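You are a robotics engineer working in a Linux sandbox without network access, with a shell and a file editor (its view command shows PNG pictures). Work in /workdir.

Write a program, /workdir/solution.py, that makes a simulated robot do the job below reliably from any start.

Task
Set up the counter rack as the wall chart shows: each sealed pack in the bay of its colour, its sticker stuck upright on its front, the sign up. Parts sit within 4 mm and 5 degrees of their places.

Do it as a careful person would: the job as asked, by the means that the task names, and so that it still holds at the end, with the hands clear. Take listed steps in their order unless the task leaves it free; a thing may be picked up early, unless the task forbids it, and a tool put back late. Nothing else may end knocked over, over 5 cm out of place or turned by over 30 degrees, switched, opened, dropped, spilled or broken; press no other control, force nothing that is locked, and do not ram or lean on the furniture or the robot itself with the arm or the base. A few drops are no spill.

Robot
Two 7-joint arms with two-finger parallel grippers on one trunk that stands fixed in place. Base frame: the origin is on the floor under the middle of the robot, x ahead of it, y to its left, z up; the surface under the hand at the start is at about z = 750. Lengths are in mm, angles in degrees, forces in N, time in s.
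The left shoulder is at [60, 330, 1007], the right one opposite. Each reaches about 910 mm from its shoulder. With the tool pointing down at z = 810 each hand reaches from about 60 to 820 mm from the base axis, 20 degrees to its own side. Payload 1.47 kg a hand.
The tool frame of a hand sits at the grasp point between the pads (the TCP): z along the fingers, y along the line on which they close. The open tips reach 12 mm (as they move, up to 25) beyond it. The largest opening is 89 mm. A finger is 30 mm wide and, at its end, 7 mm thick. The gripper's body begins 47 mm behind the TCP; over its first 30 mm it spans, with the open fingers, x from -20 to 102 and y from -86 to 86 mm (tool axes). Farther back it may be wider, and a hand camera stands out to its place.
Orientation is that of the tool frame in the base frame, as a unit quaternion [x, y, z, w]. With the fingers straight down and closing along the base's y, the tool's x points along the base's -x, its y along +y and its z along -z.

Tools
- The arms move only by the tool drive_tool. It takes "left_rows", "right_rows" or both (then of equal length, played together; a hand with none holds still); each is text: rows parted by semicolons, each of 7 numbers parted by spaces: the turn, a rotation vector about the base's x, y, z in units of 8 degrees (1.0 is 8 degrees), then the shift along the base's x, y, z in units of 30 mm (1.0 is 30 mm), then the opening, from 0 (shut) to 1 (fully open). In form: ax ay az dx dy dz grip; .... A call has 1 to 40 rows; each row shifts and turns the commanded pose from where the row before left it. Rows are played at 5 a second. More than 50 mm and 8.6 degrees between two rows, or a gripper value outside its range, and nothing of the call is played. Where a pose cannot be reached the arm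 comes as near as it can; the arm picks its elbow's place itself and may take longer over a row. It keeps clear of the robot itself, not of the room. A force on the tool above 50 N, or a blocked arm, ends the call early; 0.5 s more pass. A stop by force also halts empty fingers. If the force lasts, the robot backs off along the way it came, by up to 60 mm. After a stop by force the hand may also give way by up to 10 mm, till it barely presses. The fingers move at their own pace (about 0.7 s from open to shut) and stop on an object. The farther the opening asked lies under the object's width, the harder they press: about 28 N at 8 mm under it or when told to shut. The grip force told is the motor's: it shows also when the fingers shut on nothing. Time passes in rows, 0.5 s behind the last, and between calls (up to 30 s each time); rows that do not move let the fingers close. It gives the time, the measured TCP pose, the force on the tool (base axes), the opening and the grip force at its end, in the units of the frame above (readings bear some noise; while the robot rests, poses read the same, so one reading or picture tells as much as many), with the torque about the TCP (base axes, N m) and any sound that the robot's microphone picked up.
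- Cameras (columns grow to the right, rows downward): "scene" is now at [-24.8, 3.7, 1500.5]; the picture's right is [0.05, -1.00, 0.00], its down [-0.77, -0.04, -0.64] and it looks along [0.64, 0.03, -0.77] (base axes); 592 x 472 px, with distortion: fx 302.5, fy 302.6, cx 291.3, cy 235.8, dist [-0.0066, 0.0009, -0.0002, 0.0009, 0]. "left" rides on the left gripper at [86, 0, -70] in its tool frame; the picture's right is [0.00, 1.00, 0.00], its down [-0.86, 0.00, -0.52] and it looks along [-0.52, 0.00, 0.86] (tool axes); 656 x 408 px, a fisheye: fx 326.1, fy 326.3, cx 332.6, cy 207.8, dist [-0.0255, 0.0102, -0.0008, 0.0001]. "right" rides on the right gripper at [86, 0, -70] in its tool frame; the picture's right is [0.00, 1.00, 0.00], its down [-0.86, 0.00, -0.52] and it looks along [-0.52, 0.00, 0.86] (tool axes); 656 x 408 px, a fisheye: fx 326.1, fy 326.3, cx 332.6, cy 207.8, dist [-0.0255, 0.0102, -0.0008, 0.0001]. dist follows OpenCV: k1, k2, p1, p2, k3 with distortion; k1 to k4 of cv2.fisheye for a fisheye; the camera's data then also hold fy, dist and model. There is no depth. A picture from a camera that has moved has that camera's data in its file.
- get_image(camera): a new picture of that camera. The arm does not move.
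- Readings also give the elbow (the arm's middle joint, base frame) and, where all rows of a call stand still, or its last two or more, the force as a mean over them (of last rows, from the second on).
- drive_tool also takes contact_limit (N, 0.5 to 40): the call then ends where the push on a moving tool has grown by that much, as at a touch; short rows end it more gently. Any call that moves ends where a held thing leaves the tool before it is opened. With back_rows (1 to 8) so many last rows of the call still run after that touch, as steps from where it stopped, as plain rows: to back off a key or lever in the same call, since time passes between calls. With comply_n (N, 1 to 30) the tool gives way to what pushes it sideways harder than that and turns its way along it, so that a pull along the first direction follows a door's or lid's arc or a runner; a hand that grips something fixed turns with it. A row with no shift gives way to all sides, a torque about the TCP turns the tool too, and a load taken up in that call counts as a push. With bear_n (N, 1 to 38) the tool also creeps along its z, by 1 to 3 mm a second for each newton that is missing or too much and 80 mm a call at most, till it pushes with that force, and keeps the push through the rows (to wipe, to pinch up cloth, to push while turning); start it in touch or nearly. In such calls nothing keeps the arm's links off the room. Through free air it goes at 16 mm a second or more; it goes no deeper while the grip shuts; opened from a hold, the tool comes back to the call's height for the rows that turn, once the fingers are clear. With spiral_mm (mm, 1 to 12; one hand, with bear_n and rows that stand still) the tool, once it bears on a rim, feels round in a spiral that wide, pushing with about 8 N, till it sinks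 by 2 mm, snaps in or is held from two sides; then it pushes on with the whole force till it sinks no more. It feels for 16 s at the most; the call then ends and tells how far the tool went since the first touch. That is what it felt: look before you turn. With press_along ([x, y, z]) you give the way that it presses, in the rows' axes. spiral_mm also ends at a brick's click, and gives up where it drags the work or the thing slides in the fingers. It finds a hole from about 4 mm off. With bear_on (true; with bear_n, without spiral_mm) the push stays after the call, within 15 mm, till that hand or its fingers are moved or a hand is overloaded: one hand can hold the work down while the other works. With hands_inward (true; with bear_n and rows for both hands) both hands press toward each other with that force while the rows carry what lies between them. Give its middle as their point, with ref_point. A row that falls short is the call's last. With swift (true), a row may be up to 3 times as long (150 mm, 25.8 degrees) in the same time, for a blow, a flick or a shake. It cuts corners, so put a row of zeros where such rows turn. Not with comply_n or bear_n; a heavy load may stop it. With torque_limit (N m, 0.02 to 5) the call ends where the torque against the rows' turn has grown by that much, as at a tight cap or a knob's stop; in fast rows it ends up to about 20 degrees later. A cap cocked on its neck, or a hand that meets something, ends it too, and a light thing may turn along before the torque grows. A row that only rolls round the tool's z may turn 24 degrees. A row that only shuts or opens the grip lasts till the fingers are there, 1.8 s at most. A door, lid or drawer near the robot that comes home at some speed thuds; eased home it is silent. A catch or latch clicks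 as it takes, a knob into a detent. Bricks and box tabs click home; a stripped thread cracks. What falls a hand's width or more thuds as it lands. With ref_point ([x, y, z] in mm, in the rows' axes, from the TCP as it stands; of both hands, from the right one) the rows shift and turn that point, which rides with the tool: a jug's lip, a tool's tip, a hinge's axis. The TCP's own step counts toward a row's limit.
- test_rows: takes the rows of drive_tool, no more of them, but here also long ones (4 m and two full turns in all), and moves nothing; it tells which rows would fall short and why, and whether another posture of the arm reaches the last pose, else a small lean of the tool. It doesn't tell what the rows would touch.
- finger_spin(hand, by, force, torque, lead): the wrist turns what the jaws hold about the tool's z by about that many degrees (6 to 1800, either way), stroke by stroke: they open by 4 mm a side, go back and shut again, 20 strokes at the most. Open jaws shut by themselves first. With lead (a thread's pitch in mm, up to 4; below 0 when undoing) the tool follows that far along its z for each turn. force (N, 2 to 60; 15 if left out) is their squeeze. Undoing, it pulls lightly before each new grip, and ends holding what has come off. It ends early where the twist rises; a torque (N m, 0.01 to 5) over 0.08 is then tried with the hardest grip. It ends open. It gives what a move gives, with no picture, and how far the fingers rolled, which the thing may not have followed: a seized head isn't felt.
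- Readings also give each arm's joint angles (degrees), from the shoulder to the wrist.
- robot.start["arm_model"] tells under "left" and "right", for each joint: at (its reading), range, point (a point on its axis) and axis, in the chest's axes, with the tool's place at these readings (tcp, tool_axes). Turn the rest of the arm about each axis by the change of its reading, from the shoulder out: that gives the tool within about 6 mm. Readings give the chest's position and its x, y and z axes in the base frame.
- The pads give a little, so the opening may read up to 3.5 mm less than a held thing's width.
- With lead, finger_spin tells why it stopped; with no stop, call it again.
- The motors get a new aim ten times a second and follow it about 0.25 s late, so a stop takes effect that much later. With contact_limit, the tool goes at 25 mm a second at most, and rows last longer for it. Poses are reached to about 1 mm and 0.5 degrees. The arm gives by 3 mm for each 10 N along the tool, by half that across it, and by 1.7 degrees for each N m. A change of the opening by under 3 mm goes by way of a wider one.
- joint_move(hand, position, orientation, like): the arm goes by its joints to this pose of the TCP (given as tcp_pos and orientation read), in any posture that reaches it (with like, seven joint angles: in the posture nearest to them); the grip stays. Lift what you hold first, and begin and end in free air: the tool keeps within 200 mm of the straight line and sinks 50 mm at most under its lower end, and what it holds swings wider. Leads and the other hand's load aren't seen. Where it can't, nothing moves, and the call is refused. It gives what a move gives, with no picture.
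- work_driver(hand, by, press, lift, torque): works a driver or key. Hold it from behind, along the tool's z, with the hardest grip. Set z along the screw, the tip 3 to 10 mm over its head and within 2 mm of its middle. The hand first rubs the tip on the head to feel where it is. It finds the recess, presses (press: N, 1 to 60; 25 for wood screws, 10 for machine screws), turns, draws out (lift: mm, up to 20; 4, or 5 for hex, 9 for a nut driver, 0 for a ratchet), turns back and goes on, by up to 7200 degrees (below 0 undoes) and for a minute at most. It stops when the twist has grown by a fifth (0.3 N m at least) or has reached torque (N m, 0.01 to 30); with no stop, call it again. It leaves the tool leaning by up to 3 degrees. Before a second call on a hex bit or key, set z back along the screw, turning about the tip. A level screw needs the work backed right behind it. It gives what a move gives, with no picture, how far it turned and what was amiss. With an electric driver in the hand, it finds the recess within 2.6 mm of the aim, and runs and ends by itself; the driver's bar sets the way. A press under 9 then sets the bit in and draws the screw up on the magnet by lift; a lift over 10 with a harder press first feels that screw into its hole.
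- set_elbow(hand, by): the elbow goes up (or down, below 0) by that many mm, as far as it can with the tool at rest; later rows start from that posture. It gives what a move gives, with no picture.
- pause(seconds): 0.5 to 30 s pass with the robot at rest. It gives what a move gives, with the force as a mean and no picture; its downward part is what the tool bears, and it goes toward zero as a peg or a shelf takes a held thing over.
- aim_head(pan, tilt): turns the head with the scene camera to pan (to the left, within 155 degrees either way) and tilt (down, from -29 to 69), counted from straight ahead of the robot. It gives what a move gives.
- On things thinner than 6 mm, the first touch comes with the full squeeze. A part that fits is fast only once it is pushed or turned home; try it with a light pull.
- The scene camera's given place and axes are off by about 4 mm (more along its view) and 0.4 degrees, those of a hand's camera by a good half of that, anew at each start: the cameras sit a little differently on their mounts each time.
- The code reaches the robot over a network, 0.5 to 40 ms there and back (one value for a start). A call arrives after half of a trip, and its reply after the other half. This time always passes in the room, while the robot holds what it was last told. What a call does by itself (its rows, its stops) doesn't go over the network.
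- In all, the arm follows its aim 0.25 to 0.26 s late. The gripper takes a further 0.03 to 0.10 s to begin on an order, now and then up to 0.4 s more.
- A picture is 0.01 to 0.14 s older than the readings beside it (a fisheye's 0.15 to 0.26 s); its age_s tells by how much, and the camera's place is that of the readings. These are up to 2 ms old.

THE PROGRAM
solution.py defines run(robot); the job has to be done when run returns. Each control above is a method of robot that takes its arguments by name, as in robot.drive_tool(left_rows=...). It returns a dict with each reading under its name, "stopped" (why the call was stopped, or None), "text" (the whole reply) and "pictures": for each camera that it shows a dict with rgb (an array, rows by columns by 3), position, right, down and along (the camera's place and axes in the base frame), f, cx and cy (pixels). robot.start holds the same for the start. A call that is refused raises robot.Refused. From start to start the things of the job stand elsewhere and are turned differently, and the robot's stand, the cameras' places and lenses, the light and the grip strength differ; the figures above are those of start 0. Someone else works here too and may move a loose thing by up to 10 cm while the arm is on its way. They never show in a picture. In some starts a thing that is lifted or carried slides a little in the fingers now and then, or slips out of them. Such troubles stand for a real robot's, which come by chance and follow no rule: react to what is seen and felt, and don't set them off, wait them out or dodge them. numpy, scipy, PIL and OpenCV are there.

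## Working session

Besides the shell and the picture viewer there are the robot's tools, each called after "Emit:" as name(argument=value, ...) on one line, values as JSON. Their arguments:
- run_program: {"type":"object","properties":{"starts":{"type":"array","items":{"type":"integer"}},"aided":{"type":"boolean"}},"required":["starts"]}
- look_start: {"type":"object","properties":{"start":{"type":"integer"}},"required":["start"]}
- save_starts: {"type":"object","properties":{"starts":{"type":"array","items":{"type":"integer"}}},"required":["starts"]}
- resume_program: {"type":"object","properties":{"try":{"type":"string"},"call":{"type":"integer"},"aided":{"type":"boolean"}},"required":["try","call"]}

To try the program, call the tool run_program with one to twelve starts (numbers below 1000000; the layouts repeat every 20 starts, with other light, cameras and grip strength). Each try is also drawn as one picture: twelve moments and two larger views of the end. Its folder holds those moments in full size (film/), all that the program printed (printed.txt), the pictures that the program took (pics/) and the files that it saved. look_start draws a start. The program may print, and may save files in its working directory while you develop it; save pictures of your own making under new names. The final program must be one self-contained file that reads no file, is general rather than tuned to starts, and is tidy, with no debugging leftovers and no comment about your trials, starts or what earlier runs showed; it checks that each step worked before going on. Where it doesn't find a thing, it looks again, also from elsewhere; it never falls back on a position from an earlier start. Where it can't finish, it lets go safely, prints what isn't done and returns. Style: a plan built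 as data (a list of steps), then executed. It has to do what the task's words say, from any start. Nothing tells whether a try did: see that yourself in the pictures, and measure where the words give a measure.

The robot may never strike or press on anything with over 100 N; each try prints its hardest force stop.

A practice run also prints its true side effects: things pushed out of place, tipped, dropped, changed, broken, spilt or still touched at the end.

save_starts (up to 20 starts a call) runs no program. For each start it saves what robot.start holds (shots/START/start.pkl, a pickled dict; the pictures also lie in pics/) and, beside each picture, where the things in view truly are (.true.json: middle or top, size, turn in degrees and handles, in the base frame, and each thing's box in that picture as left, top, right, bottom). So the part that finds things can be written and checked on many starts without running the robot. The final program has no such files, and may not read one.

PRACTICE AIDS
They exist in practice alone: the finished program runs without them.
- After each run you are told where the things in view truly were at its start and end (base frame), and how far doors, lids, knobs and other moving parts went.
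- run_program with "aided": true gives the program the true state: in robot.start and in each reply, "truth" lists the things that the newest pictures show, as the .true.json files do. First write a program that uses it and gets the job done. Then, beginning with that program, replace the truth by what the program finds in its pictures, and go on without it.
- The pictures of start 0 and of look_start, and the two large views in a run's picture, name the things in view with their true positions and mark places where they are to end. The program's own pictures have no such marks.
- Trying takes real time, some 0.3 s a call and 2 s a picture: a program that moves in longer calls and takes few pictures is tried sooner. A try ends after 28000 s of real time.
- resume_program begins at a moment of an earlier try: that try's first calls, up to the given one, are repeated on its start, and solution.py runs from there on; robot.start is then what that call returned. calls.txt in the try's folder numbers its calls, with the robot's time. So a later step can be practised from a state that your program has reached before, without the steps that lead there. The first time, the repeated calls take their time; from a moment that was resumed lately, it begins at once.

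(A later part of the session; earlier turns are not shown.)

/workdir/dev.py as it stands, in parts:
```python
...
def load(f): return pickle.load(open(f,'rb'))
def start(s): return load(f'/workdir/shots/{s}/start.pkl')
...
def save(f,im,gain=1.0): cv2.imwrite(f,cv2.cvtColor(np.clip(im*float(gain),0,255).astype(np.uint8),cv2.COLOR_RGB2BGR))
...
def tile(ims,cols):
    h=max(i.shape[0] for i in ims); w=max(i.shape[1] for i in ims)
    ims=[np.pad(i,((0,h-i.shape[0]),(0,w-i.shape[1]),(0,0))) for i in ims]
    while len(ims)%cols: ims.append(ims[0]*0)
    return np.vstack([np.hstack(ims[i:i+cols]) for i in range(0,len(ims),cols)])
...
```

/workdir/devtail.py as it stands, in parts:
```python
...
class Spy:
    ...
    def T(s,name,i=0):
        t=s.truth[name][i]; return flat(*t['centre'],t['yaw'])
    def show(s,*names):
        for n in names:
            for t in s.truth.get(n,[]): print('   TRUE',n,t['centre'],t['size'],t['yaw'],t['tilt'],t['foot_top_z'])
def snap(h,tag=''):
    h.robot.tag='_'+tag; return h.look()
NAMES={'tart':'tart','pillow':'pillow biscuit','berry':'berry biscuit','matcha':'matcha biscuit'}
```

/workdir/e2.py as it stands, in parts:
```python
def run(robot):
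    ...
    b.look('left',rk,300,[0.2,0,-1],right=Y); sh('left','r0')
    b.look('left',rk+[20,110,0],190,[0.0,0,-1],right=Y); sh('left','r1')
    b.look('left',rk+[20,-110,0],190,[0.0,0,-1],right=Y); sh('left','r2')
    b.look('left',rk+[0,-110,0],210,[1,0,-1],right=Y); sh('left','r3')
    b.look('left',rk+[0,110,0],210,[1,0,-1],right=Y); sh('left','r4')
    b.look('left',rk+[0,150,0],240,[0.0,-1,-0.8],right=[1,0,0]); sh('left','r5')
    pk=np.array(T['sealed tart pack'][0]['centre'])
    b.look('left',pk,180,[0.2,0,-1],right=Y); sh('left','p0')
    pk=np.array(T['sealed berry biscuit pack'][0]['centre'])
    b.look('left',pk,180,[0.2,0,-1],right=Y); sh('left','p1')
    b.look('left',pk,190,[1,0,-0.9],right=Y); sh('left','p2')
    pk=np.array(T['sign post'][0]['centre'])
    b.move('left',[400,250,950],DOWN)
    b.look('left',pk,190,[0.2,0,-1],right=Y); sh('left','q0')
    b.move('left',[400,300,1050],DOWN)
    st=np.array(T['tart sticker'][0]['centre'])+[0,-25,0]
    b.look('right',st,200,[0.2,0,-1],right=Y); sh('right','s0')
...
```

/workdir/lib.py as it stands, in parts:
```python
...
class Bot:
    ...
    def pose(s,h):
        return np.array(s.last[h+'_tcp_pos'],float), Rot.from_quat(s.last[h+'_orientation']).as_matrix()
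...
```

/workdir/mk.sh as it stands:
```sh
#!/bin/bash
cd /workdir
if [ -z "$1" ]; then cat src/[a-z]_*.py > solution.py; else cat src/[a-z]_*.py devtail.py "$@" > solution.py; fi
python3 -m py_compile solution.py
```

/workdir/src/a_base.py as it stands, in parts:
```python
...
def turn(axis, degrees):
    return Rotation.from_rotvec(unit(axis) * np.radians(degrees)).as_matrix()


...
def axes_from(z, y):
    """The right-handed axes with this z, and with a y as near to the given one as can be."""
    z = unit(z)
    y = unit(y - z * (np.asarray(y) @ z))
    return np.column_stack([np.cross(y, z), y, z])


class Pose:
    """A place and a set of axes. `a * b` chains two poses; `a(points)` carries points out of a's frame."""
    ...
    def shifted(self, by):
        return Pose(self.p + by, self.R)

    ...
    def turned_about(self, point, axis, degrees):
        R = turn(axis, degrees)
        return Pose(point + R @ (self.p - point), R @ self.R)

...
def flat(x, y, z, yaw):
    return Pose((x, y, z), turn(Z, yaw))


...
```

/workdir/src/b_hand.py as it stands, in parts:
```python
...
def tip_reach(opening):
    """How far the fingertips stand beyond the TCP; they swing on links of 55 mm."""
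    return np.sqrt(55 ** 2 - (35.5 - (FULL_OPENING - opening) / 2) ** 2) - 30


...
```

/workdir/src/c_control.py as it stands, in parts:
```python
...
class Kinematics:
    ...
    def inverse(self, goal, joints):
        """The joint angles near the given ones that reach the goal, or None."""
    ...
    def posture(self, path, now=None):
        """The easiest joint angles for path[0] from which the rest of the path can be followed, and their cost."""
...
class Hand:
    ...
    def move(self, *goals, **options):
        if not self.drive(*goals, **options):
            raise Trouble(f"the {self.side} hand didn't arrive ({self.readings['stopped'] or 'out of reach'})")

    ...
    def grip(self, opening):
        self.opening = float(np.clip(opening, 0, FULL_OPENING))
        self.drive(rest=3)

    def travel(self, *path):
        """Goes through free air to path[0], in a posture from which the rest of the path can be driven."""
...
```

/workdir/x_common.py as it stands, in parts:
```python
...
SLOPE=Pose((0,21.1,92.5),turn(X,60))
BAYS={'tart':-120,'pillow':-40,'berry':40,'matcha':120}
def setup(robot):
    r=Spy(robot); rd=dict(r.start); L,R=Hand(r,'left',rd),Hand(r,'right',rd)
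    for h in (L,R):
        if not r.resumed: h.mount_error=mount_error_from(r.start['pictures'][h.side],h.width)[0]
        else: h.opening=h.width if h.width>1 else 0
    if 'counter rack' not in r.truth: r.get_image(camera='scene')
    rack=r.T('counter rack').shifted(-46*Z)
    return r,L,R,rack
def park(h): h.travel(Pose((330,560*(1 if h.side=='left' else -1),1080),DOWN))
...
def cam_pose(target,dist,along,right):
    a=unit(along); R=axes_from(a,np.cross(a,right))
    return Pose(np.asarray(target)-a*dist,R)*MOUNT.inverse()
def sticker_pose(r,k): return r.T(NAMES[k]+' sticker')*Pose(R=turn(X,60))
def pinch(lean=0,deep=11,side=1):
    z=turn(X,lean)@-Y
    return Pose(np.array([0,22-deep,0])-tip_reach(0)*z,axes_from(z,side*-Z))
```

View /workdir/tmp/a.png

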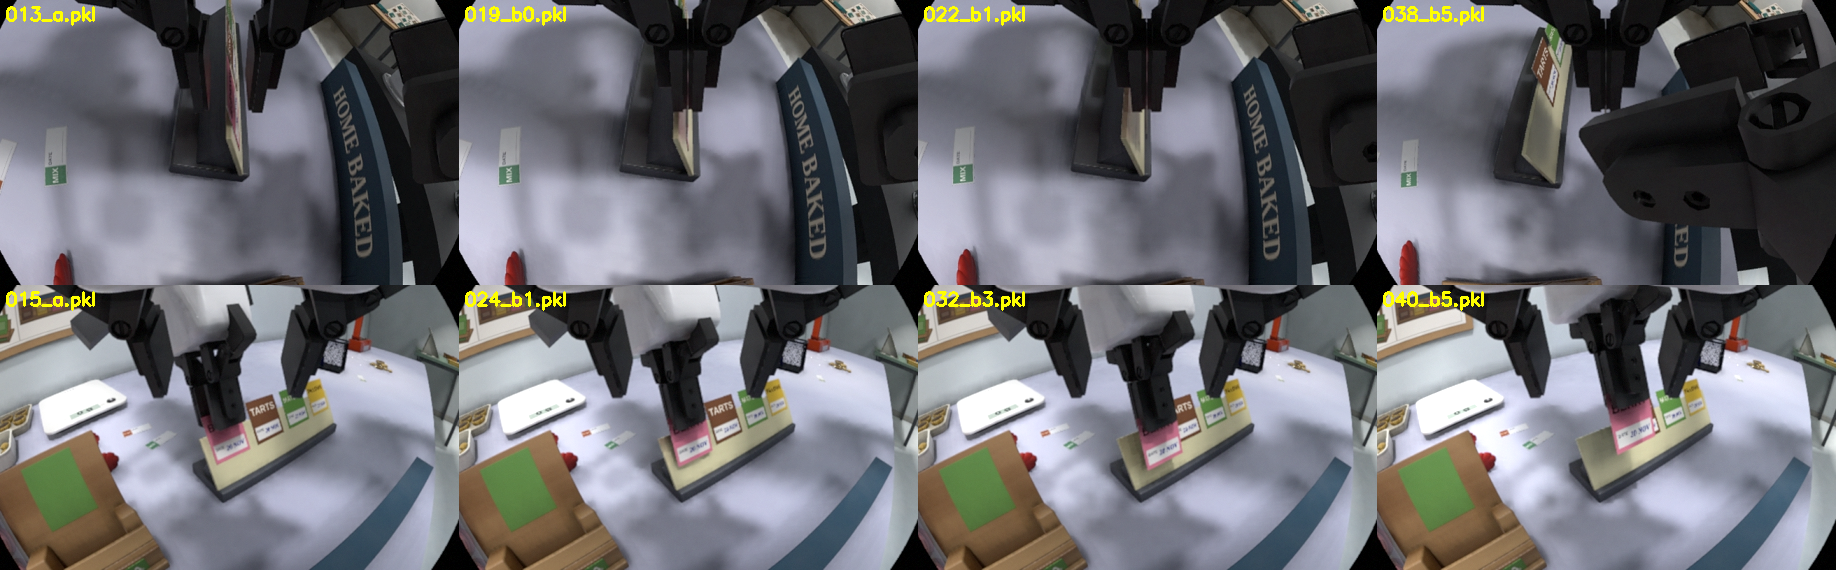

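```bash
cd /workdir; tail -5 runs/007_start2/calls.txt; cat > x3.py <<'E'
def run(robot):
    r,L,R,rack=setup(robot)
    L.move(L.aim.shifted([-50,100,50])); park(L)
    k='berry'; name=NAMES[k]+' sticker'
    t=r.truth[name][0] if name in r.truth else None
    snap(R); r.show(name)
    S=r.T(name)*Pose(R=turn(X,70)); H=R.pose.inverse()*S; print('in hand',H.p,H.R)
    F=rack*SLOPE*Pose((BAYS[k],-28.8+1,26))
    def at(ang,gap,up=0): return F*Pose((0,-22+up,gap),turn(X,ang))*Pose((0,22,0))*H.inverse()
    R.move(R.aim.shifted(120*Z))
    R.move(at(20,30).shifted(80*Z)); R.move(at(20,15))
    L.travel(cam_pose(F.p,250,[0.9,-0.3,-0.35],[0.3,0.9,0]))
    def rep(tag,pic=True):
        snap(R,tag)
        if pic: snap(L,tag)
        t=r.truth[name][0]; print(tag,'TRUE',F.inverse()(t['centre']),t['yaw'],t['tilt'],'| pack',r.truth['sealed berry biscuit pack'][0]['centre'],'| edge by hand',F.inverse()((R.pose*H)((0,-22,0))))
    for gap in (4,1,-1):
        R.move(at(20,gap),step=2,rest=2); rep('g%d'%gap,gap==-1)
    R.grip(4); rep('open')
    R.move(R.aim*Pose((0,0,-6)),step=2); rep('back',False)
    R.move(R.aim*Pose((0,0,-25)),step=3); rep('away')
    R.move(R.aim.shifted(60*Z)); r.pause(seconds=10); rep('late')
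E
./mk.sh x_common.py x3.py
```

```text
116 174.8 s drive_tool
117 175.8 s pause
118 175.8 s get_image
119 176.9 s pause
120 176.9 s get_image
```

Emit:
resume_program(try="007_start2", call=118, aided=true)

```text
start 2: the program ran to its end; ended at 227 s after 38 calls; force stops 0; side effects: show berry label is still touched; picture: runs/008_start2/film.png
truly, at the start (base frame, mm): counter rack middle [576.0, 125.0, 796.0], turned -88.0 degrees; sealed tart pack middle [516.0, 441.0, 763.0], turned -179.0 degrees; tart sticker middle [563.0, -195.0, 805.0], turned -97.0 degrees; sealed pillow biscuit pack middle [454.0, 294.0, 763.0], turned -180.0 degrees; pillow biscuit sticker middle [551.0, -294.0, 805.0], turned -97.0 degrees; sealed berry biscuit pack middle [424.0, 449.0, 763.0], turned 171.0 degrees; berry biscuit sticker middle [569.0, -145.0, 805.0], turned -97.0 degrees; sealed matcha biscuit pack middle [598.0, 403.0, 763.0], turned 178.0 degrees; matcha biscuit sticker middle [557.0, -244.0, 805.0], turned -97.0 degrees; sign post middle [385.0, 109.0, 757.0], turned -142.0 degrees; sign post middle [476.0, 121.0, 757.0], turned -134.0 degrees; shop sign middle [423.0, -123.0, 776.0], turned -104.0 degrees; sticker stand middle [560.0, -220.0, 780.0], turned -97.0 degrees; mix label middle [685.0, -130.0, 750.0], turned -78.0 degrees; tart label middle [735.0, -115.0, 750.0], turned -98.0 degrees; tongs middle [700.0, 75.0, 765.0], turned -84.0 degrees
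truly, at the end (base frame, mm): counter rack middle [576.0, 125.0, 796.0], turned -88.0 degrees; sealed tart pack middle [567.0, 246.0, 824.0], turned -88.0 degrees; tart sticker middle [564.0, -195.0, 805.0], turned -97.0 degrees; sealed pillow biscuit pack middle [570.0, 166.0, 824.0], turned -88.0 degrees; pillow biscuit sticker middle [551.0, -294.0, 805.0], turned -97.0 degrees; sealed berry biscuit pack middle [573.0, 85.0, 824.0], turned -88.0 degrees; berry biscuit sticker middle [560.0, 84.0, 926.0], turned -88.0 degrees; sealed matcha biscuit pack middle [598.0, 403.0, 763.0], turned 178.0 degrees; matcha biscuit sticker middle [557.0, -244.0, 805.0], turned -97.0 degrees; sign post middle [385.0, 109.0, 757.0], turned -142.0 degrees; sign post middle [476.0, 121.0, 757.0], turned -134.0 degrees; shop sign middle [423.0, -123.0, 776.0], turned -104.0 degrees; tongs middle [700.0, 75.0, 765.0], turned -84.0 degrees; pillow biscuit middle [813.0, 120.0, 759.0], turned 25.0 degrees; mix label middle [685.0, -130.0, 750.0], turned -78.0 degrees; backing paper middle [685.0, -130.0, 750.0], turned -78.0 degrees
truly, parts that move: kitchen scale tare button slides from 0 (shut) to 2 (open) mm: -0 at the start, -0 to -0 on the way, -0 at the end
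  #1 drive l [472.2, -2.8, 945.2] F [-0.1, 0.4, 0.0] T [0.01, 0.01, 0.03] w 64.0 0.0  
  #2 joint l [329.8, 560.4, 1080.3] F [0.4, -0.3, -0.1] T [0.01, 0.0, 0.02] w 64.0 0.2  [-42 -24   1 122   1  82 139]
   TRUE berry biscuit sticker [533.0, -140.0, 838.0] [40.0, 44.0, 0.0] -97.0 70 [818.0, 859.0]
in hand [-0.3  0.5 35.3] [[-1. -0.  0.]
 [-0.  0. -1.]
 [ 0. -1. -0.]]
  #5 drive r [544.2, -140.6, 988.9] F [0.2, 0.6, -0.1] T [-0.03, 0.01, -0.02] w 0.3 24.1  
  #6 drive r [534.0, 84.4, 963.8] F [0.0, 0.3, -0.2] T [-0.02, -0.02, 0.03] w 0.3 23.6  
  #7 drive r [544.8, 82.6, 876.3] F [0.1, -0.1, -1.3] T [0.01, 0.04, 0.03] w 0.3 23.9  
  #8 joint l [444.0, 123.5, 916.7] F [0.4, 1.1, 0.8] T [0.02, -0.03, 0.03] w 64.0 0.0  [  72  -23  -49  153  -83   18 -103]
  #9 drive r [556.0, 84.7, 870.6] F [0.1, 0.2, 0.1] T [0.0, 0.01, 0.01] w 0.3 23.7  
g4 TRUE [ 0.1 -2.1 12.8] -88.0 80 | pack [573.0, 85.0, 824.0] | edge by hand [ -0.2 -23.    4.6]
  #12 drive r [559.5, 85.5, 869.6] F [-0.2, 0.5, 0.1] T [-0.03, -0.01, -0.03] w 0.3 23.5  
g1 TRUE [ 0.2 -1.   8.8] -88.0 80 | pack [573.0, 85.0, 824.0] | edge by hand [ -0.9 -21.8   1.1]
  #15 drive r [561.1, 85.9, 868.6] F [0.5, -0.4, -0.3] T [0.0, 0.01, 0.03] w 0.3 23.8  
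g-1 TRUE [-0.8 -1.3  7.4] -88.0 80 | pack [573.0, 85.0, 824.0] | edge by hand [ -1.2 -21.8  -0.9]
  #20 drive r [561.1, 85.9, 868.6] F [-0.8, -0.4, -0.3] T [0.02, 0.0, 0.02] w 0.3 4.4  
open TRUE [-0.8 -1.3  7.4] -88.0 80 | pack [573.0, 85.0, 824.0] | edge by hand [ -1.2 -21.9  -0.9]
  #25 drive r [562.0, 85.3, 874.8] F [-0.4, -0.1, 0.4] T [0.04, -0.01, -0.01] w 0.3 4.4  
back TRUE [0.3 4.4 9.6] -88.0 80 | pack [573.0, 85.0, 824.0] | edge by hand [ -0.6 -16.1   1.4]
  #28 drive r [566.4, 85.0, 899.5] F [-0.2, -0.4, 0.8] T [0.01, 0.0, -0.01] w 0.3 4.1  
away TRUE [ 0.5 28.5 17.7] -88.0 80 | pack [573.0, 85.0, 824.0] | edge by hand [-0.   7.6 10. ]
  #33 drive r [565.7, 85.0, 960.9] F [0.2, 0.0, -0.5] T [0.04, 0.0, -0.01] w 0.3 4.1  
late TRUE [ 0.4 80.9 49.1] -88.0 81 | pack [573.0, 85.0, 824.0] | edge by hand [-0.  59.6 40.9]
```

```bash
cd /workdir; sed -i 's/h.opening=h.width if h.width>1 else 0/h.opening=h.width if h.width>1.5 else 0/' x_common.py; cat > x4.py <<'E'
def run(robot):
    r,L,R,rack=setup(robot)
    k='berry'; name=NAMES[k]+' sticker'
    F=rack*SLOPE*Pose((BAYS[k],-28.8+1,26))
    def rep(tag,pic=True):
        snap(R,tag)
        if pic: snap(L,tag)
        t=r.truth[name][0]; print(tag,'TRUE',F.inverse()(t['centre']),t['yaw'],t['tilt'],t['size'],'| pack',r.truth['sealed berry biscuit pack'][0]['centre'])
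    R.grip(6); rep('open6',False)
    R.grip(10); rep('open')
    R.move(R.aim*Pose((0,0,-6)),step=2); rep('back',False)
    R.move(R.aim*Pose((0,0,-25)),step=3); rep('away')
    R.move(R.aim.shifted(60*Z)); r.pause(seconds=10); rep('late')
E
./mk.sh x_common.py x4.py
```

```text
(no output)
```

Emit:
resume_program(try="008_start2", call=137, aided=true)

```text
start 2: the program ran to its end; ended at 230 s after 22 calls; force stops 0; side effects: show berry label is still touched; picture: runs/009_start2/film.png
truly, at the start (base frame, mm): counter rack middle [576.0, 125.0, 796.0], turned -88.0 degrees; sealed tart pack middle [516.0, 441.0, 763.0], turned -179.0 degrees; tart sticker middle [563.0, -195.0, 805.0], turned -97.0 degrees; sealed pillow biscuit pack middle [454.0, 294.0, 763.0], turned -180.0 degrees; pillow biscuit sticker middle [551.0, -294.0, 805.0], turned -97.0 degrees; sealed berry biscuit pack middle [424.0, 449.0, 763.0], turned 171.0 degrees; berry biscuit sticker middle [569.0, -145.0, 805.0], turned -97.0 degrees; sealed matcha biscuit pack middle [598.0, 403.0, 763.0], turned 178.0 degrees; matcha biscuit sticker middle [557.0, -244.0, 805.0], turned -97.0 degrees; sign post middle [385.0, 109.0, 757.0], turned -142.0 degrees; sign post middle [476.0, 121.0, 757.0], turned -134.0 degrees; shop sign middle [423.0, -123.0, 776.0], turned -104.0 degrees; sticker stand middle [560.0, -220.0, 780.0], turned -97.0 degrees; mix label middle [685.0, -130.0, 750.0], turned -78.0 degrees; tart label middle [735.0, -115.0, 750.0], turned -98.0 degrees; tongs middle [700.0, 75.0, 765.0], turned -84.0 degrees
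truly, at the end (base frame, mm): counter rack middle [576.0, 125.0, 796.0], turned -88.0 degrees; sealed tart pack middle [567.0, 246.0, 824.0], turned -88.0 degrees; tart sticker middle [564.0, -195.0, 805.0], turned -97.0 degrees; sealed pillow biscuit pack middle [571.0, 166.0, 824.0], turned -88.0 degrees; pillow biscuit sticker middle [551.0, -294.0, 805.0], turned -97.0 degrees; sealed berry biscuit pack middle [574.0, 86.0, 824.0], turned -88.0 degrees; berry biscuit sticker middle [564.0, 82.0, 923.0], turned -87.0 degrees; sealed matcha biscuit pack middle [598.0, 403.0, 763.0], turned 178.0 degrees; matcha biscuit sticker middle [557.0, -244.0, 805.0], turned -97.0 degrees; sign post middle [385.0, 109.0, 757.0], turned -142.0 degrees; sign post middle [476.0, 121.0, 757.0], turned -134.0 degrees; shop sign middle [423.0, -123.0, 776.0], turned -104.0 degrees; tongs middle [700.0, 75.0, 765.0], turned -84.0 degrees; pillow biscuit middle [813.0, 120.0, 759.0], turned 25.0 degrees; mix label middle [685.0, -130.0, 750.0], turned -78.0 degrees; backing paper middle [685.0, -130.0, 750.0], turned -78.0 degrees
  #1 drive r [560.2, 85.6, 868.7] F [-1.3, 0.7, 0.3] T [0.0, 0.01, 0.0] w 4.6 0.1  
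open6 TRUE [ 0.3 -0.8  6.6] -88.0 79 [40.0, 44.0, 0.0] | pack [574.0, 87.0, 824.0]
  #4 drive r [560.0, 85.6, 869.1] F [-1.8, -0.1, 0.8] T [0.0, 0.06, 0.01] w 9.6 0.0  
open TRUE [0.3 0.  7.1] -88.0 78 [40.0, 44.0, 0.0] | pack [574.0, 87.0, 824.0]
  #9 drive r [562.4, 85.1, 874.0] F [-2.8, -0.4, 1.1] T [0.02, 0.01, 0.0] w 9.6 0.0  
back TRUE [0.3 4.5 7.3] -87.0 77 [40.0, 44.0, 0.0] | pack [575.0, 87.0, 828.0]
  #12 drive r [565.6, 84.7, 899.0] F [-0.2, 0.1, 0.4] T [0.01, 0.0, -0.03] w 9.6 0.0  
away TRUE [ 1.6 28.3 14.2] -88.0 81 [40.0, 44.0, 0.0] | pack [574.0, 86.0, 824.0]
  #17 drive r [565.7, 84.4, 958.8] F [-1.3, -0.1, -0.3] T [0.02, -0.04, -0.03] w 9.6 0.1  
late TRUE [ 2.6 80.2 44.2] -87.0 81 [40.0, 44.0, 0.0] | pack [574.0, 86.0, 824.0]
```

```bash
cd /workdir; cat > crop.py <<'E'
import sys; exec(open('/workdir/dev.py').read())
out,D,x0,y0,w,h,k,cols=sys.argv[1:9]; x0,y0,w,h,cols=int(x0),int(y0),int(w),int(h),int(cols); k=float(k); ims=[]
for n in sys.argv[9:]:
    f=sorted(glob.glob(f'{D}/*{n}*.pkl'))[0]; im=load(f)[0]['rgb']
    if im.shape[0]==408: im=im[::-1,::-1]
    im=cv2.resize(np.ascontiguousarray(im[y0:y0+h,x0:x0+w]),None,fx=k,fy=k,interpolation=cv2.INTER_CUBIC)
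    im=(255*np.clip(im/255*1.5,0,1)**0.7).astype(np.uint8); cv2.putText(im,os.path.basename(f)[:-4],(4,14),0,0.5,(255,255,0),1); ims.append(im)
save(out,tile(ims,cols))
E
ls runs/009_start2/*.pkl | xargs -n1 basename | tr '\n' ' '; ./py crop.py tmp/a.png runs/009_start2 210 40 240 240 1.8 4 006 008 016 022
```

```text
003_open6.pkl 006_open.pkl 008_open.pkl 011_back.pkl 014_away.pkl 016_away.pkl 020_late.pkl 022_late.pkl 
```

View /workdir/tmp/a.png

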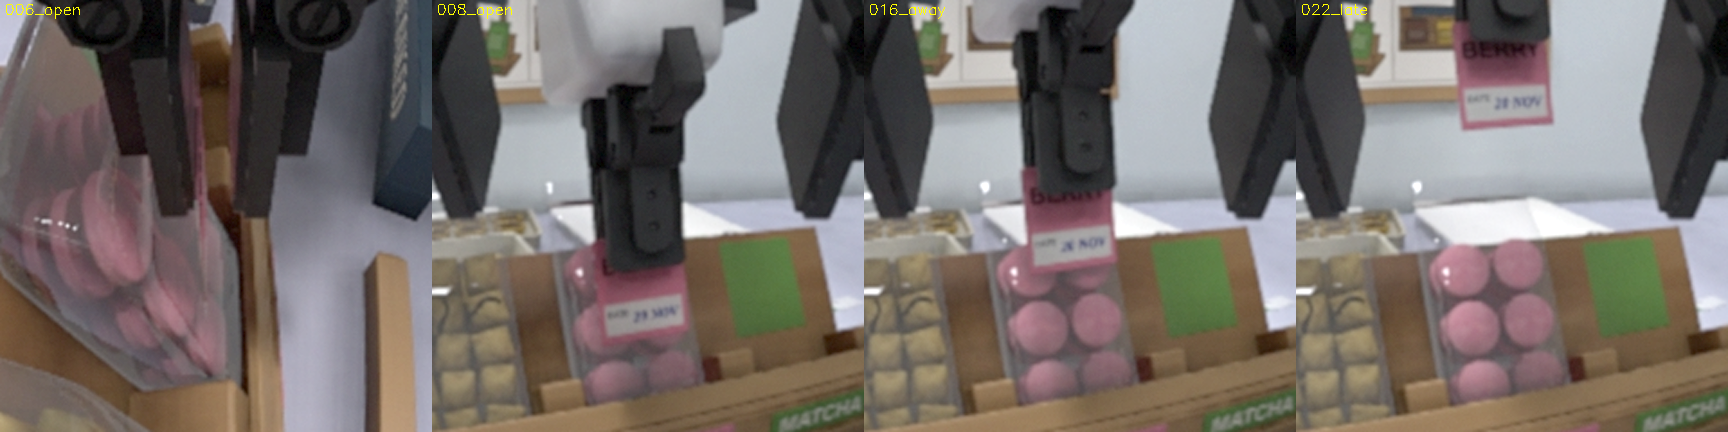

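```bash
cd /workdir; cat > x5.py <<'E'
def run(robot):
    r,L,R,rack=setup(robot)
    k='berry'; name=NAMES[k]+' sticker'
    F=rack*SLOPE*Pose((BAYS[k],-28.8+1,26))
    H=Pose((-0.3,0.3,35.5),np.array([[-1,0,0],[0,0,-1],[0,-1,0]]))
    def at(ang,gap,up=0): return F*Pose((0,-22+up,gap),turn(X,ang))*Pose((0,22,0))*H.inverse()
    def rep(tag,pic=False):
        snap(R,tag)
        if pic: snap(L,tag)
        t=r.truth[name][0]; print(tag,'TRUE',F.inverse()(t['centre']),t['yaw'],t['tilt'],t['size'],'| pack',r.truth['sealed berry biscuit pack'][0]['centre'],'| by hand',F.inverse()((R.pose*H).p),r.last['right_wrist_force'])
    R.move(at(20,8)); R.move(at(35,8))
    for gap in (0,-2,-4,-7,-10):
        R.move(at(35,gap),step=2,rest=2); rep('g%d'%gap,gap==-10)
    R.grip(10); rep('open')
    R.move(R.aim.shifted(6*F.y),step=2); rep('back',False)
    R.move(R.aim.shifted(20*F.y),step=3); rep('away',True)
    R.move(R.aim.shifted(60*Z)); r.pause(seconds=10); rep('late',True)
E
./mk.sh x_common.py x5.py
```

```text
(no output)
```

Emit:
resume_program(try="008_start2", call=137, aided=true)

```text
start 2: the program ran to its end; ended at 241 s after 36 calls; force stops 0; side effects: none; picture: runs/010_start2/film.png
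truly, at the start (base frame, mm): counter rack middle [576.0, 125.0, 796.0], turned -88.0 degrees; sealed tart pack middle [516.0, 441.0, 763.0], turned -179.0 degrees; tart sticker middle [563.0, -195.0, 805.0], turned -97.0 degrees; sealed pillow biscuit pack middle [454.0, 294.0, 763.0], turned -180.0 degrees; pillow biscuit sticker middle [551.0, -294.0, 805.0], turned -97.0 degrees; sealed berry biscuit pack middle [424.0, 449.0, 763.0], turned 171.0 degrees; berry biscuit sticker middle [569.0, -145.0, 805.0], turned -97.0 degrees; sealed matcha biscuit pack middle [598.0, 403.0, 763.0], turned 178.0 degrees; matcha biscuit sticker middle [557.0, -244.0, 805.0], turned -97.0 degrees; sign post middle [385.0, 109.0, 757.0], turned -142.0 degrees; sign post middle [476.0, 121.0, 757.0], turned -134.0 degrees; shop sign middle [423.0, -123.0, 776.0], turned -104.0 degrees; sticker stand middle [560.0, -220.0, 780.0], turned -97.0 degrees; mix label middle [685.0, -130.0, 750.0], turned -78.0 degrees; tart label middle [735.0, -115.0, 750.0], turned -98.0 degrees; tongs middle [700.0, 75.0, 765.0], turned -84.0 degrees
truly, at the end (base frame, mm): counter rack middle [576.0, 125.0, 796.0], turned -88.0 degrees; sealed tart pack middle [567.0, 246.0, 824.0], turned -88.0 degrees; tart sticker middle [564.0, -195.0, 805.0], turned -97.0 degrees; sealed pillow biscuit pack middle [570.0, 166.0, 824.0], turned -88.0 degrees; pillow biscuit sticker middle [551.0, -294.0, 805.0], turned -97.0 degrees; sealed berry biscuit pack middle [577.0, 84.0, 834.0], turned -88.0 degrees; berry biscuit sticker middle [562.0, 83.0, 842.0], turned -88.0 degrees; sealed matcha biscuit pack middle [598.0, 403.0, 763.0], turned 178.0 degrees; matcha biscuit sticker middle [557.0,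 -244.0, 805.0], turned -97.0 degrees; sign post middle [385.0, 109.0, 757.0], turned -142.0 degrees; sign post middle [476.0, 121.0, 757.0], turned -134.0 degrees; shop sign middle [423.0, -123.0, 776.0], turned -104.0 degrees; tongs middle [700.0, 75.0, 765.0], turned -84.0 degrees; pillow biscuit middle [813.0, 120.0, 759.0], turned 25.0 degrees; mix label middle [685.0, -130.0, 750.0], turned -78.0 degrees; backing paper middle [685.0, -130.0, 750.0], turned -78.0 degrees
  #1 drive r [554.6, 82.7, 872.8] F [-0.5, -0.6, -0.1] T [0.01, 0.0, 0.02] w 0.2 23.9  
  #2 drive r [539.1, 83.6, 873.7] F [-0.6, 0.8, 0.6] T [-0.02, 0.0, 0.02] w 0.2 23.8  
  #3 drive r [546.3, 83.0, 868.5] F [0.2, 0.0, 0.3] T [-0.01, 0.03, 0.0] w 0.2 23.4  
g0 TRUE [ 2.  -4.4 12.7] -88.0 94 [40.0, 44.0, 0.0] | pack [573.0, 85.0, 824.0] | by hand [ 1.1 -4.7 11.8] [-0.3, -0.7, -0.3]
  #6 drive r [547.9, 83.7, 867.7] F [0.0, 0.3, -0.2] T [0.0, -0.02, -0.01] w 0.2 23.7  
g-2 TRUE [ 1.1 -4.7 11.3] -88.0 92 [40.0, 44.0, 0.0] | pack [573.0, 85.0, 824.0] | by hand [ 0.7 -4.6  9.9] [0.2, 0.9, 0.7]
  #9 drive r [549.5, 82.5, 866.3] F [0.3, 0.1, -0.3] T [0.01, 0.0, -0.02] w 0.2 23.8  
g-4 TRUE [ 2.1 -5.1 10. ] -88.0 88 [40.0, 44.0, 0.0] | pack [573.0, 85.0, 824.0] | by hand [ 1.7 -5.   7.9] [0.1, 0.4, 0.3]
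  #12 drive r [551.9, 83.1, 864.8] F [0.0, 1.0, -0.6] T [0.03, 0.0, 0.01] w 0.2 23.9  
g-7 TRUE [ 2.1 -6.3  8.1] -88.0 83 [40.0, 44.0, 0.0] | pack [573.0, 85.0, 824.0] | by hand [ 1.3 -5.1  5.1] [-0.7, -0.1, -0.9]
  #15 drive r [555.9, 83.8, 864.2] F [0.1, -0.1, 0.3] T [-0.03, 0.01, -0.01] w 0.2 24.1  
g-10 TRUE [ 1.2 -5.3  6.3] -88.0 78 [40.0, 44.0, 0.0] | pack [573.0, 85.0, 824.0] | by hand [ 0.7 -3.7  1.3] [-0.5, 0.4, -0.3]
  #20 drive r [555.0, 84.2, 864.7] F [-2.2, 1.2, -0.3] T [0.03, 0.05, 0.06] w 9.6 0.0  
open TRUE [ 1.2 -5.3  6.3] -88.0 80 [40.0, 44.0, 0.0] | pack [574.0, 85.0, 824.0] | by hand [ 0.5 -3.5  2. ] [-2.3, 1.0, 0.7]
  #23 drive r [556.8, 84.3, 869.2] F [-2.3, -0.6, 1.4] T [-0.02, 0.02, -0.01] w 9.6 0.1  
back TRUE [0.3 0.  7.1] -88.0 77 [40.0, 44.0, 0.0] | pack [575.0, 85.0, 828.0] | by hand [0.2 1.1 3. ] [-1.8, -0.1, 0.7]
  #26 drive r [567.4, 83.4, 887.0] F [-0.6, -0.2, 0.2] T [-0.01, 0.01, 0.02] w 9.9 0.0  
away TRUE [1.5 9.1 5.4] -88.0 59 [40.0, 44.0, 0.0] | pack [577.0, 84.0, 834.0] | by hand [ 1.5 21.9  2.9] [0.5, 0.2, -0.1]
  #31 drive r [567.0, 84.5, 947.4] F [-1.4, 0.4, 0.3] T [0.0, 0.01, 0.01] w 9.9 0.0  
late TRUE [1.5 9.1 5.4] -88.0 59 [40.0, 44.0, 0.0] | pack [577.0, 84.0, 834.0] | by hand [ 0.5 73.6 32.9] [-0.3, 0.0, 0.4]
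```

```bash
cd /workdir; ./py crop.py tmp/a.png runs/010_start2 210 60 240 240 1.5 5 005 011 014 017 022 025 028 034 019 036
```

```text
(no output)
```

View /workdir/tmp/a.png

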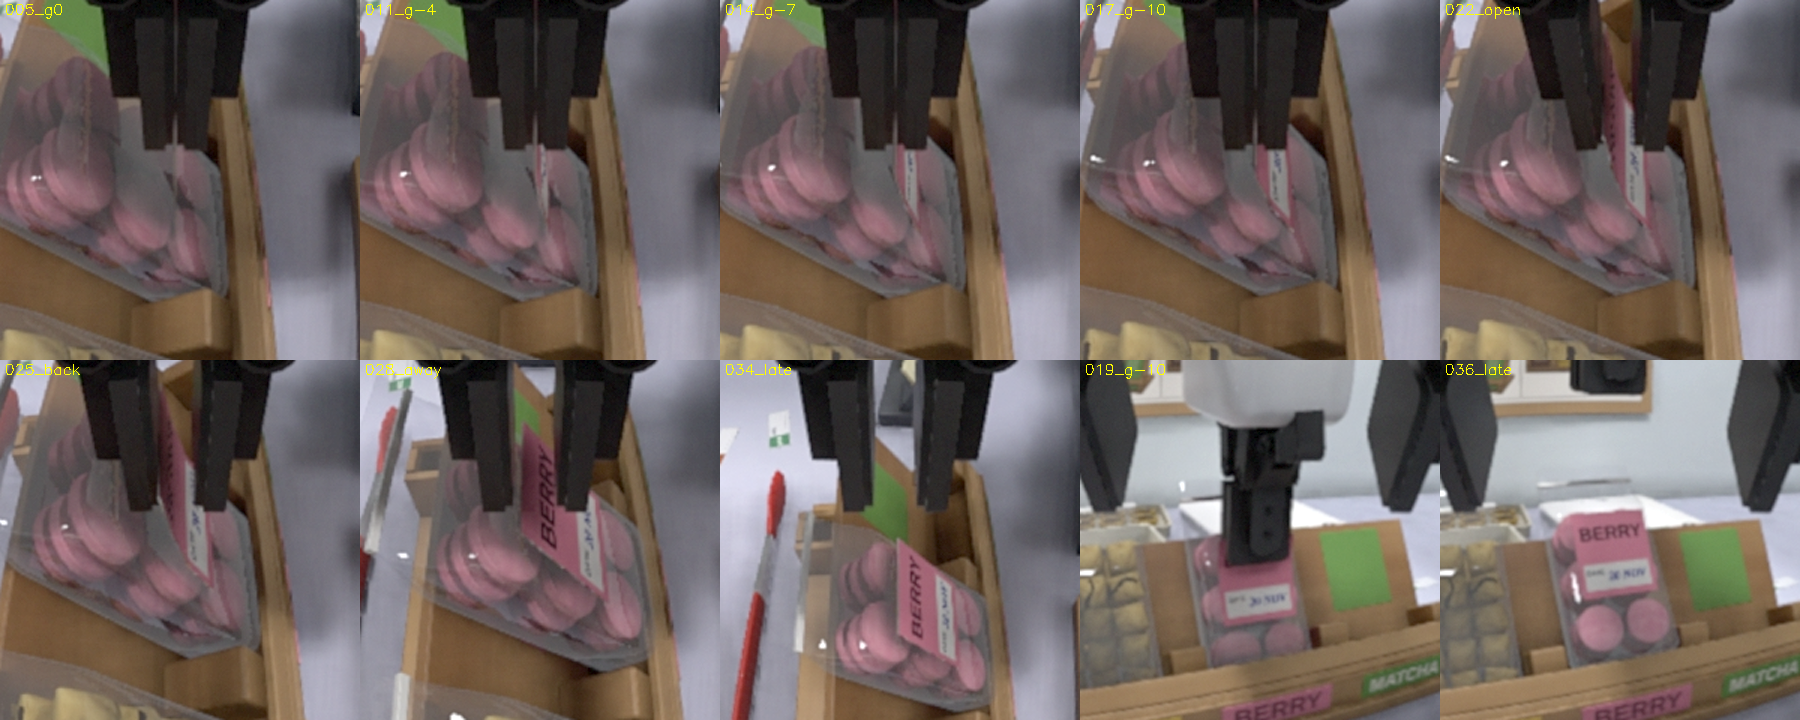

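```bash
cd /workdir; cat >> dev.py <<'E'
def truth(s):
    T={}
    for c in ['scene','left','right']:
        for t in json.load(open(f'/workdir/shots/{s}/pics/000_{c}.true.json'))['things']:
            if not any(u['centre']==t['centre'] for u in T.get(t['name'],[])): T.setdefault(t['name'],[]).append(t)
    return T
def tpose(t): return flat(*t['centre'],t['yaw'])
E
cat > tmp/reach.py <<'E'
exec(open('dev.py').read()); exec(open('x_common.py').read())
NAMES={'tart':'tart','pillow':'pillow biscuit','berry':'berry biscuit','matcha':'matcha biscuit'}
K={h:Kinematics(start(0),h) for h in ('left','right')}
def G(lean,psi,side):
    g=pinch(lean,8,side); return g.turned_about(np.array([0,14,0]),turn(X,lean)@Z,-psi)
def c(h,g):
    q,cost=K[h].posture([g]); return '  --' if q is None else '%4d'%q[3]
print(pinch(0,8,1).x)
LAY=[2,4,6,7,10,12,15,18]
print('pick (elbow angle, worst sticker)')
for lean,psi in [(10,0),(20,0),(30,0),(40,0),(20,30),(30,30)]:
    row=[]
    for s in LAY:
        T=truth(s); row.append(min((c('right',tpose(T[NAMES[k]+' sticker'][0])*Pose(R=turn(X,60))*G(lean,psi,-1)) for k in ('berry','pillow')),key=lambda x:-1 if '-' in x else int(x)))
    print(lean,psi,*row)
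for k in ('tart','pillow'):
  print('apply',k)
  for th,psi in [(35,0),(45,0),(55,0),(65,0),(75,0),(35,30),(45,20),(45,30),(55,20)]:
    row=[]
    for s in LAY:
        T=truth(s); F=tpose(T['counter rack'][0]).shifted(-46*Z)*SLOPE*Pose((BAYS[k],-28,34))
        row.append(c('right',F*G(th,psi,-1)))
    print(th,psi,*row)
E
time ./py tmp/reach.py
```

```text
[-1.  0.  0.]
pick (elbow angle, worst sticker)
10 0   81   --   61   --   39   --   --   --
20 0   95   46   81   63   69   45   39   --
30 0  108   73   96   83   88   73   69   65
40 0  118   90  108   98  102   89   87   83
20 30  108   37   56   37   73   --   57   65
30 30  117   66   74   65   87   47   76   81
apply tart
35 0   --   --   --   71   --   --   47   --
45 0   36   45   60   85   43   57   69   --
55 0   59   65   74   95   63   73   83   39
65 0   70   78   85  104   75   84   92   60
75 0   78   86   93  109   84   92  100   70
35 30   74   67   77   95   70   71   79   51
45 20   76   74   83  101   75   79   87   58
45 30   84   80   88  103   82   83   90   68
55 20   85   85   93  106   86   90   96   72
apply pillow
35 0   58   52   66   88   56   60   70   --
45 0   74   73   81  100   74   78   86   56
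55 0   85   85   92  109   85   90   97   72
65 0   94   95  102  118   95   99  105   83
75 0  100   98  106  115  100  102  109   92
35 30   90   80   89  103   85   83   88   72
45 20   94   88   96  111   91   91   97   79
45 30   98   91   98  112   95   93   98   84
55 20  102   98  102  115  100  101  106   90
real	0m18.946s
user	0m19.039s
sys	0m0.089s
```

```bash
cd /workdir; cat >> x_common.py <<'E'
def st_rep(r,R,F,k,tag,L=None):
    snap(R,k+tag)
    if L: snap(L,k+tag)
    t=r.truth[NAMES[k]+' sticker'][0]; pk=r.truth['sealed %s pack'%NAMES[k]][0]
    print(tag,'sticker',F.inverse()(t['centre']),t['yaw'],t['tilt'],'| pack',F.inverse()(pk['centre']),pk['tilt'],'| tip',F.inverse()(R.pose((0,0,24.4))),r.last['right_wrist_force'],R.width)
def st_pick(r,R,k,lean,deep,front=1.0):
    name=NAMES[k]+' sticker'
    S=sticker_pose(r,k); g=S*Pose((0,0,front))*pinch(lean,deep,-1)
    R.opening=20
    R.travel(g*Pose(-100*Z),g); R.move(g*Pose(-30*Z)); R.move(g,step=6); R.grip(0); print('pinch',r.last['right_wrist_force'],R.width); snap(R,k+'pinch'); r.show(name)
    R.move(g.shifted(S.z*20-S.y*3),step=3); R.move(R.aim.shifted(120*Z)); snap(R,k+'held'); r.show(name,'sticker stand')
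    t=r.truth[name][0]; H=R.pose.inverse()*r.T(name)*Pose(R=turn(X,t['tilt'])); print('in hand',H.p,H.y,R.width)
    return H
def tip_pose(F,th,y,h):
    z=turn(X,th)@-Y
    return F*Pose(np.array([0,y,h])-tip_reach(0)*z,axes_from(z,Z))
E
cat > x6.py <<'E'
def run(robot):
    r,L,R,rack=setup(robot); r.verbose=False
    park(L)
    r.get_image(camera='scene')
    for k,th,deep,h,w in [('berry',60,8,8,7),('pillow',60,6,7,7),('tart',45,8,9,7)]:
        print('=====',k,th,deep,h)
        H=st_pick(r,R,k,30,deep)
        F=rack*SLOPE*Pose((BAYS[k],-28.8+1,26))
        Lf=H.p[2]+22-24.4; print('free',Lf)
        def on(a): 
            c=Lf*(1-0.05*(np.radians(1.5*(th-a)))**2)
            return tip_pose(F,th,-22+c*np.cos(np.radians(a)),c*np.sin(np.radians(a)))
        R.travel(on(th).shifted(F.z*30+80*Z),on(th)); R.move(on(th).shifted(F.z*10))
        end=np.degrees(np.arcsin(h/(Lf*.94)))
        for a in np.linspace(th,end,4):
            R.move(on((a+th)/2 if a==th else a+(th-end)/6),on(a),step=2); st_rep(r,R,F,k,'a%d'%a)
        R.grip(w); st_rep(r,R,F,k,'open')
        for i,d in enumerate((4,4,6,10)):
            R.move(R.aim.shifted(d*F.y),step=2); st_rep(r,R,F,k,'back%d'%i)
        R.move(R.aim.shifted(30*F.z)); R.move(R.aim.shifted(100*Z)); st_rep(r,R,F,k,'away')
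E
./mk.sh x_common.py x6.py
```

```text
(no output)
```

Emit:
resume_program(try="006_start2", call=80, aided=true)

```text
start 2: the program crashed; ended at 270 s after 129 calls; force stops 0; side effects: none; picture: runs/011_start2/film.png
truly, at the start (base frame, mm): counter rack middle [576.0, 125.0, 796.0], turned -88.0 degrees; sealed tart pack middle [516.0, 441.0, 763.0], turned -179.0 degrees; tart sticker middle [563.0, -195.0, 805.0], turned -97.0 degrees; sealed pillow biscuit pack middle [454.0, 294.0, 763.0], turned -180.0 degrees; pillow biscuit sticker middle [551.0, -294.0, 805.0], turned -97.0 degrees; sealed berry biscuit pack middle [424.0, 449.0, 763.0], turned 171.0 degrees; berry biscuit sticker middle [569.0, -145.0, 805.0], turned -97.0 degrees; sealed matcha biscuit pack middle [598.0, 403.0, 763.0], turned 178.0 degrees; matcha biscuit sticker middle [557.0, -244.0, 805.0], turned -97.0 degrees; sign post middle [385.0, 109.0, 757.0], turned -142.0 degrees; sign post middle [476.0, 121.0, 757.0], turned -134.0 degrees; shop sign middle [423.0, -123.0, 776.0], turned -104.0 degrees; sticker stand middle [560.0, -220.0, 780.0], turned -97.0 degrees; mix label middle [685.0, -130.0, 750.0], turned -78.0 degrees; tart label middle [735.0, -115.0, 750.0], turned -98.0 degrees; tongs middle [700.0, 75.0, 765.0], turned -84.0 degrees
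truly, at the end (base frame, mm): counter rack middle [576.0, 125.0, 796.0], turned -88.0 degrees; sealed tart pack middle [568.0, 247.0, 824.0], turned -88.0 degrees; tart sticker middle [556.0, 247.0, 831.0], turned -88.0 degrees; sealed pillow biscuit pack middle [571.0, 167.0, 824.0], turned -88.0 degrees; pillow biscuit sticker middle [559.0, 165.0, 831.0], turned -88.0 degrees; sealed berry biscuit pack middle [574.0, 85.0, 824.0], turned -88.0 degrees; berry biscuit sticker middle [515.0, 92.0, 773.0], turned -109.0 degrees; sealed matcha biscuit pack middle [598.0, 403.0, 763.0], turned 178.0 degrees; sign post middle [385.0, 109.0, 757.0], turned -142.0 degrees; sign post middle [476.0, 121.0, 757.0], turned -134.0 degrees; shop sign middle [423.0, -123.0, 776.0], turned -104.0 degrees; tongs middle [700.0, 75.0, 765.0], turned -84.0 degrees; weighing bowl middle [720.0, 420.0, 784.0], turned -90.0 degrees; pillow biscuit middle [808.0, 195.0, 759.0], turned 30.0 degrees; pillow biscuit middle [808.0, 173.0, 759.0], turned -1.0 degrees; pillow biscuit middle [813.0, 145.0, 759.0], turned -27.0 degrees
k1 sticker [-0.6 -0.5  0. ] -88.0 60 | pack [ -2.2  -1.  -13.1] 60 | tip [-2.2 18.   8.1] [0.6, 0.6, 0.7] 6.9
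back2 sticker [-0.6 -0.5  0. ] -88.0 60 | pack [ -2.2  -1.  -13.1] 60 | tip [-1.4 25.4  8.2] [0.4, 0.4, 0.1] 6.9
back3 sticker [-0.6 -0.5  0. ] -88.0 60 | pack [ -2.2  -1.  -13.1] 60 | tip [-0.  33.5  7.4] [-0.5, 0.5, 0.1] 6.9
away sticker [-0.6 -0.5  0. ] -88.0 60 | pack [ -2.2  -1.  -13.1] 60 | tip [  0.4 119.1  86.8] [0.3, 0.0, 0.7] 6.9
===== tart 45 8 9
pinch [-0.1, 0.4, 0.2] 0.3
   TRUE tart sticker [558.0, -194.0, 812.0] [40.0, 44.0, 0.0] -97.0 25 [798.0, 826.0]
   TRUE tart sticker [548.0, -192.0, 931.0] [40.0, 44.0, 0.0] -97.0 90 [909.0, 953.0]
   TRUE sticker stand [562.0, -220.0, 780.0] [204.0, 56.0, 59.0] -97.0 0 [750.0, 809.0]
in hand [ 0.1 -0.1 38. ] [ 0.  0. -1.] 0.3
free 35.59983089672708
a45 sticker [-0.2 -6.5 16.4] -88.0 105 | pack [ -1.2  -1.2 -12.8] 60 | tip [ 0.1  3.1 25.3] [0.7, 0.0, -0.2] 0.3
a35 sticker [-0.1 -3.7 13.5] -88.0 97 | pack [ -1.2  -1.2 -12.8] 60 | tip [ 0.5  7.6 20.7] [0.1, -0.2, -0.2] 0.3
a25 sticker [-0.9 -2.   8.6] -88.0 86 | pack [ -1.2  -1.2 -12.8] 60 | tip [-0.7  9.5 15.1] [-0.2, -0.2, 1.4] 0.3
a15 sticker [-1.8 -1.9  6.4] -88.0 76 | pack [ -1.2  -1.2 -12.8] 60 | tip [-1.2 10.9  9.2] [-0.9, -0.2, 0.0] 0.3
open sticker [-2.8 -1.8  6.3] -88.0 80 | pack [ -2.2  -0.6 -13.7] 60 | tip [-1.2 10.9  9.2] [0.3, 0.0, -0.4] 7.2
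back0 sticker [-2.8 -0.8  4.6] -88.0 75 | pack [ -2.2  -0.6 -13.7] 60 | tip [-1.  14.5  9. ] [-0.4, -1.0, 0.1] 7.2
back1 sticker [-2.6 -0.6  0.1] -88.0 60 | pack [ -2.2  -0.6 -13.7] 60 | tip [-0.8 19.1 10.3] [-0.2, 0.7, -0.1] 7.2
back2 sticker [-2.6 -0.6  0.1] -88.0 60 | pack [ -2.2  -0.6 -13.7] 60 | tip [-0.8 24.  10.1] [-0.5, -0.1, 0.8] 7.2
back3 sticker [-2.6 -0.6  0.1] -88.0 60 | pack [ -2.2  -0.6 -13.7] 60 | tip [ 1.7 32.7 11.1] [-0.4, -0.2, -0.2] 7.2
Traceback (most recent call last):
  File "solution.py", line 479, in run
    R.move(R.aim.shifted(30*F.z)); R.move(R.aim.shifted(100*Z)); st_rep(r,R,F,k,'away')
                                   ~~~~~~^^^^^^^^^^^^^^^^^^^^^^
  File "solution.py", line 338, in move
    raise Trouble(f"the {self.side} hand didn't arrive ({self.readings['stopped'] or 'out of reach'})")
<run_path>.Trouble: the right hand didn't arrive (out of reach)
```

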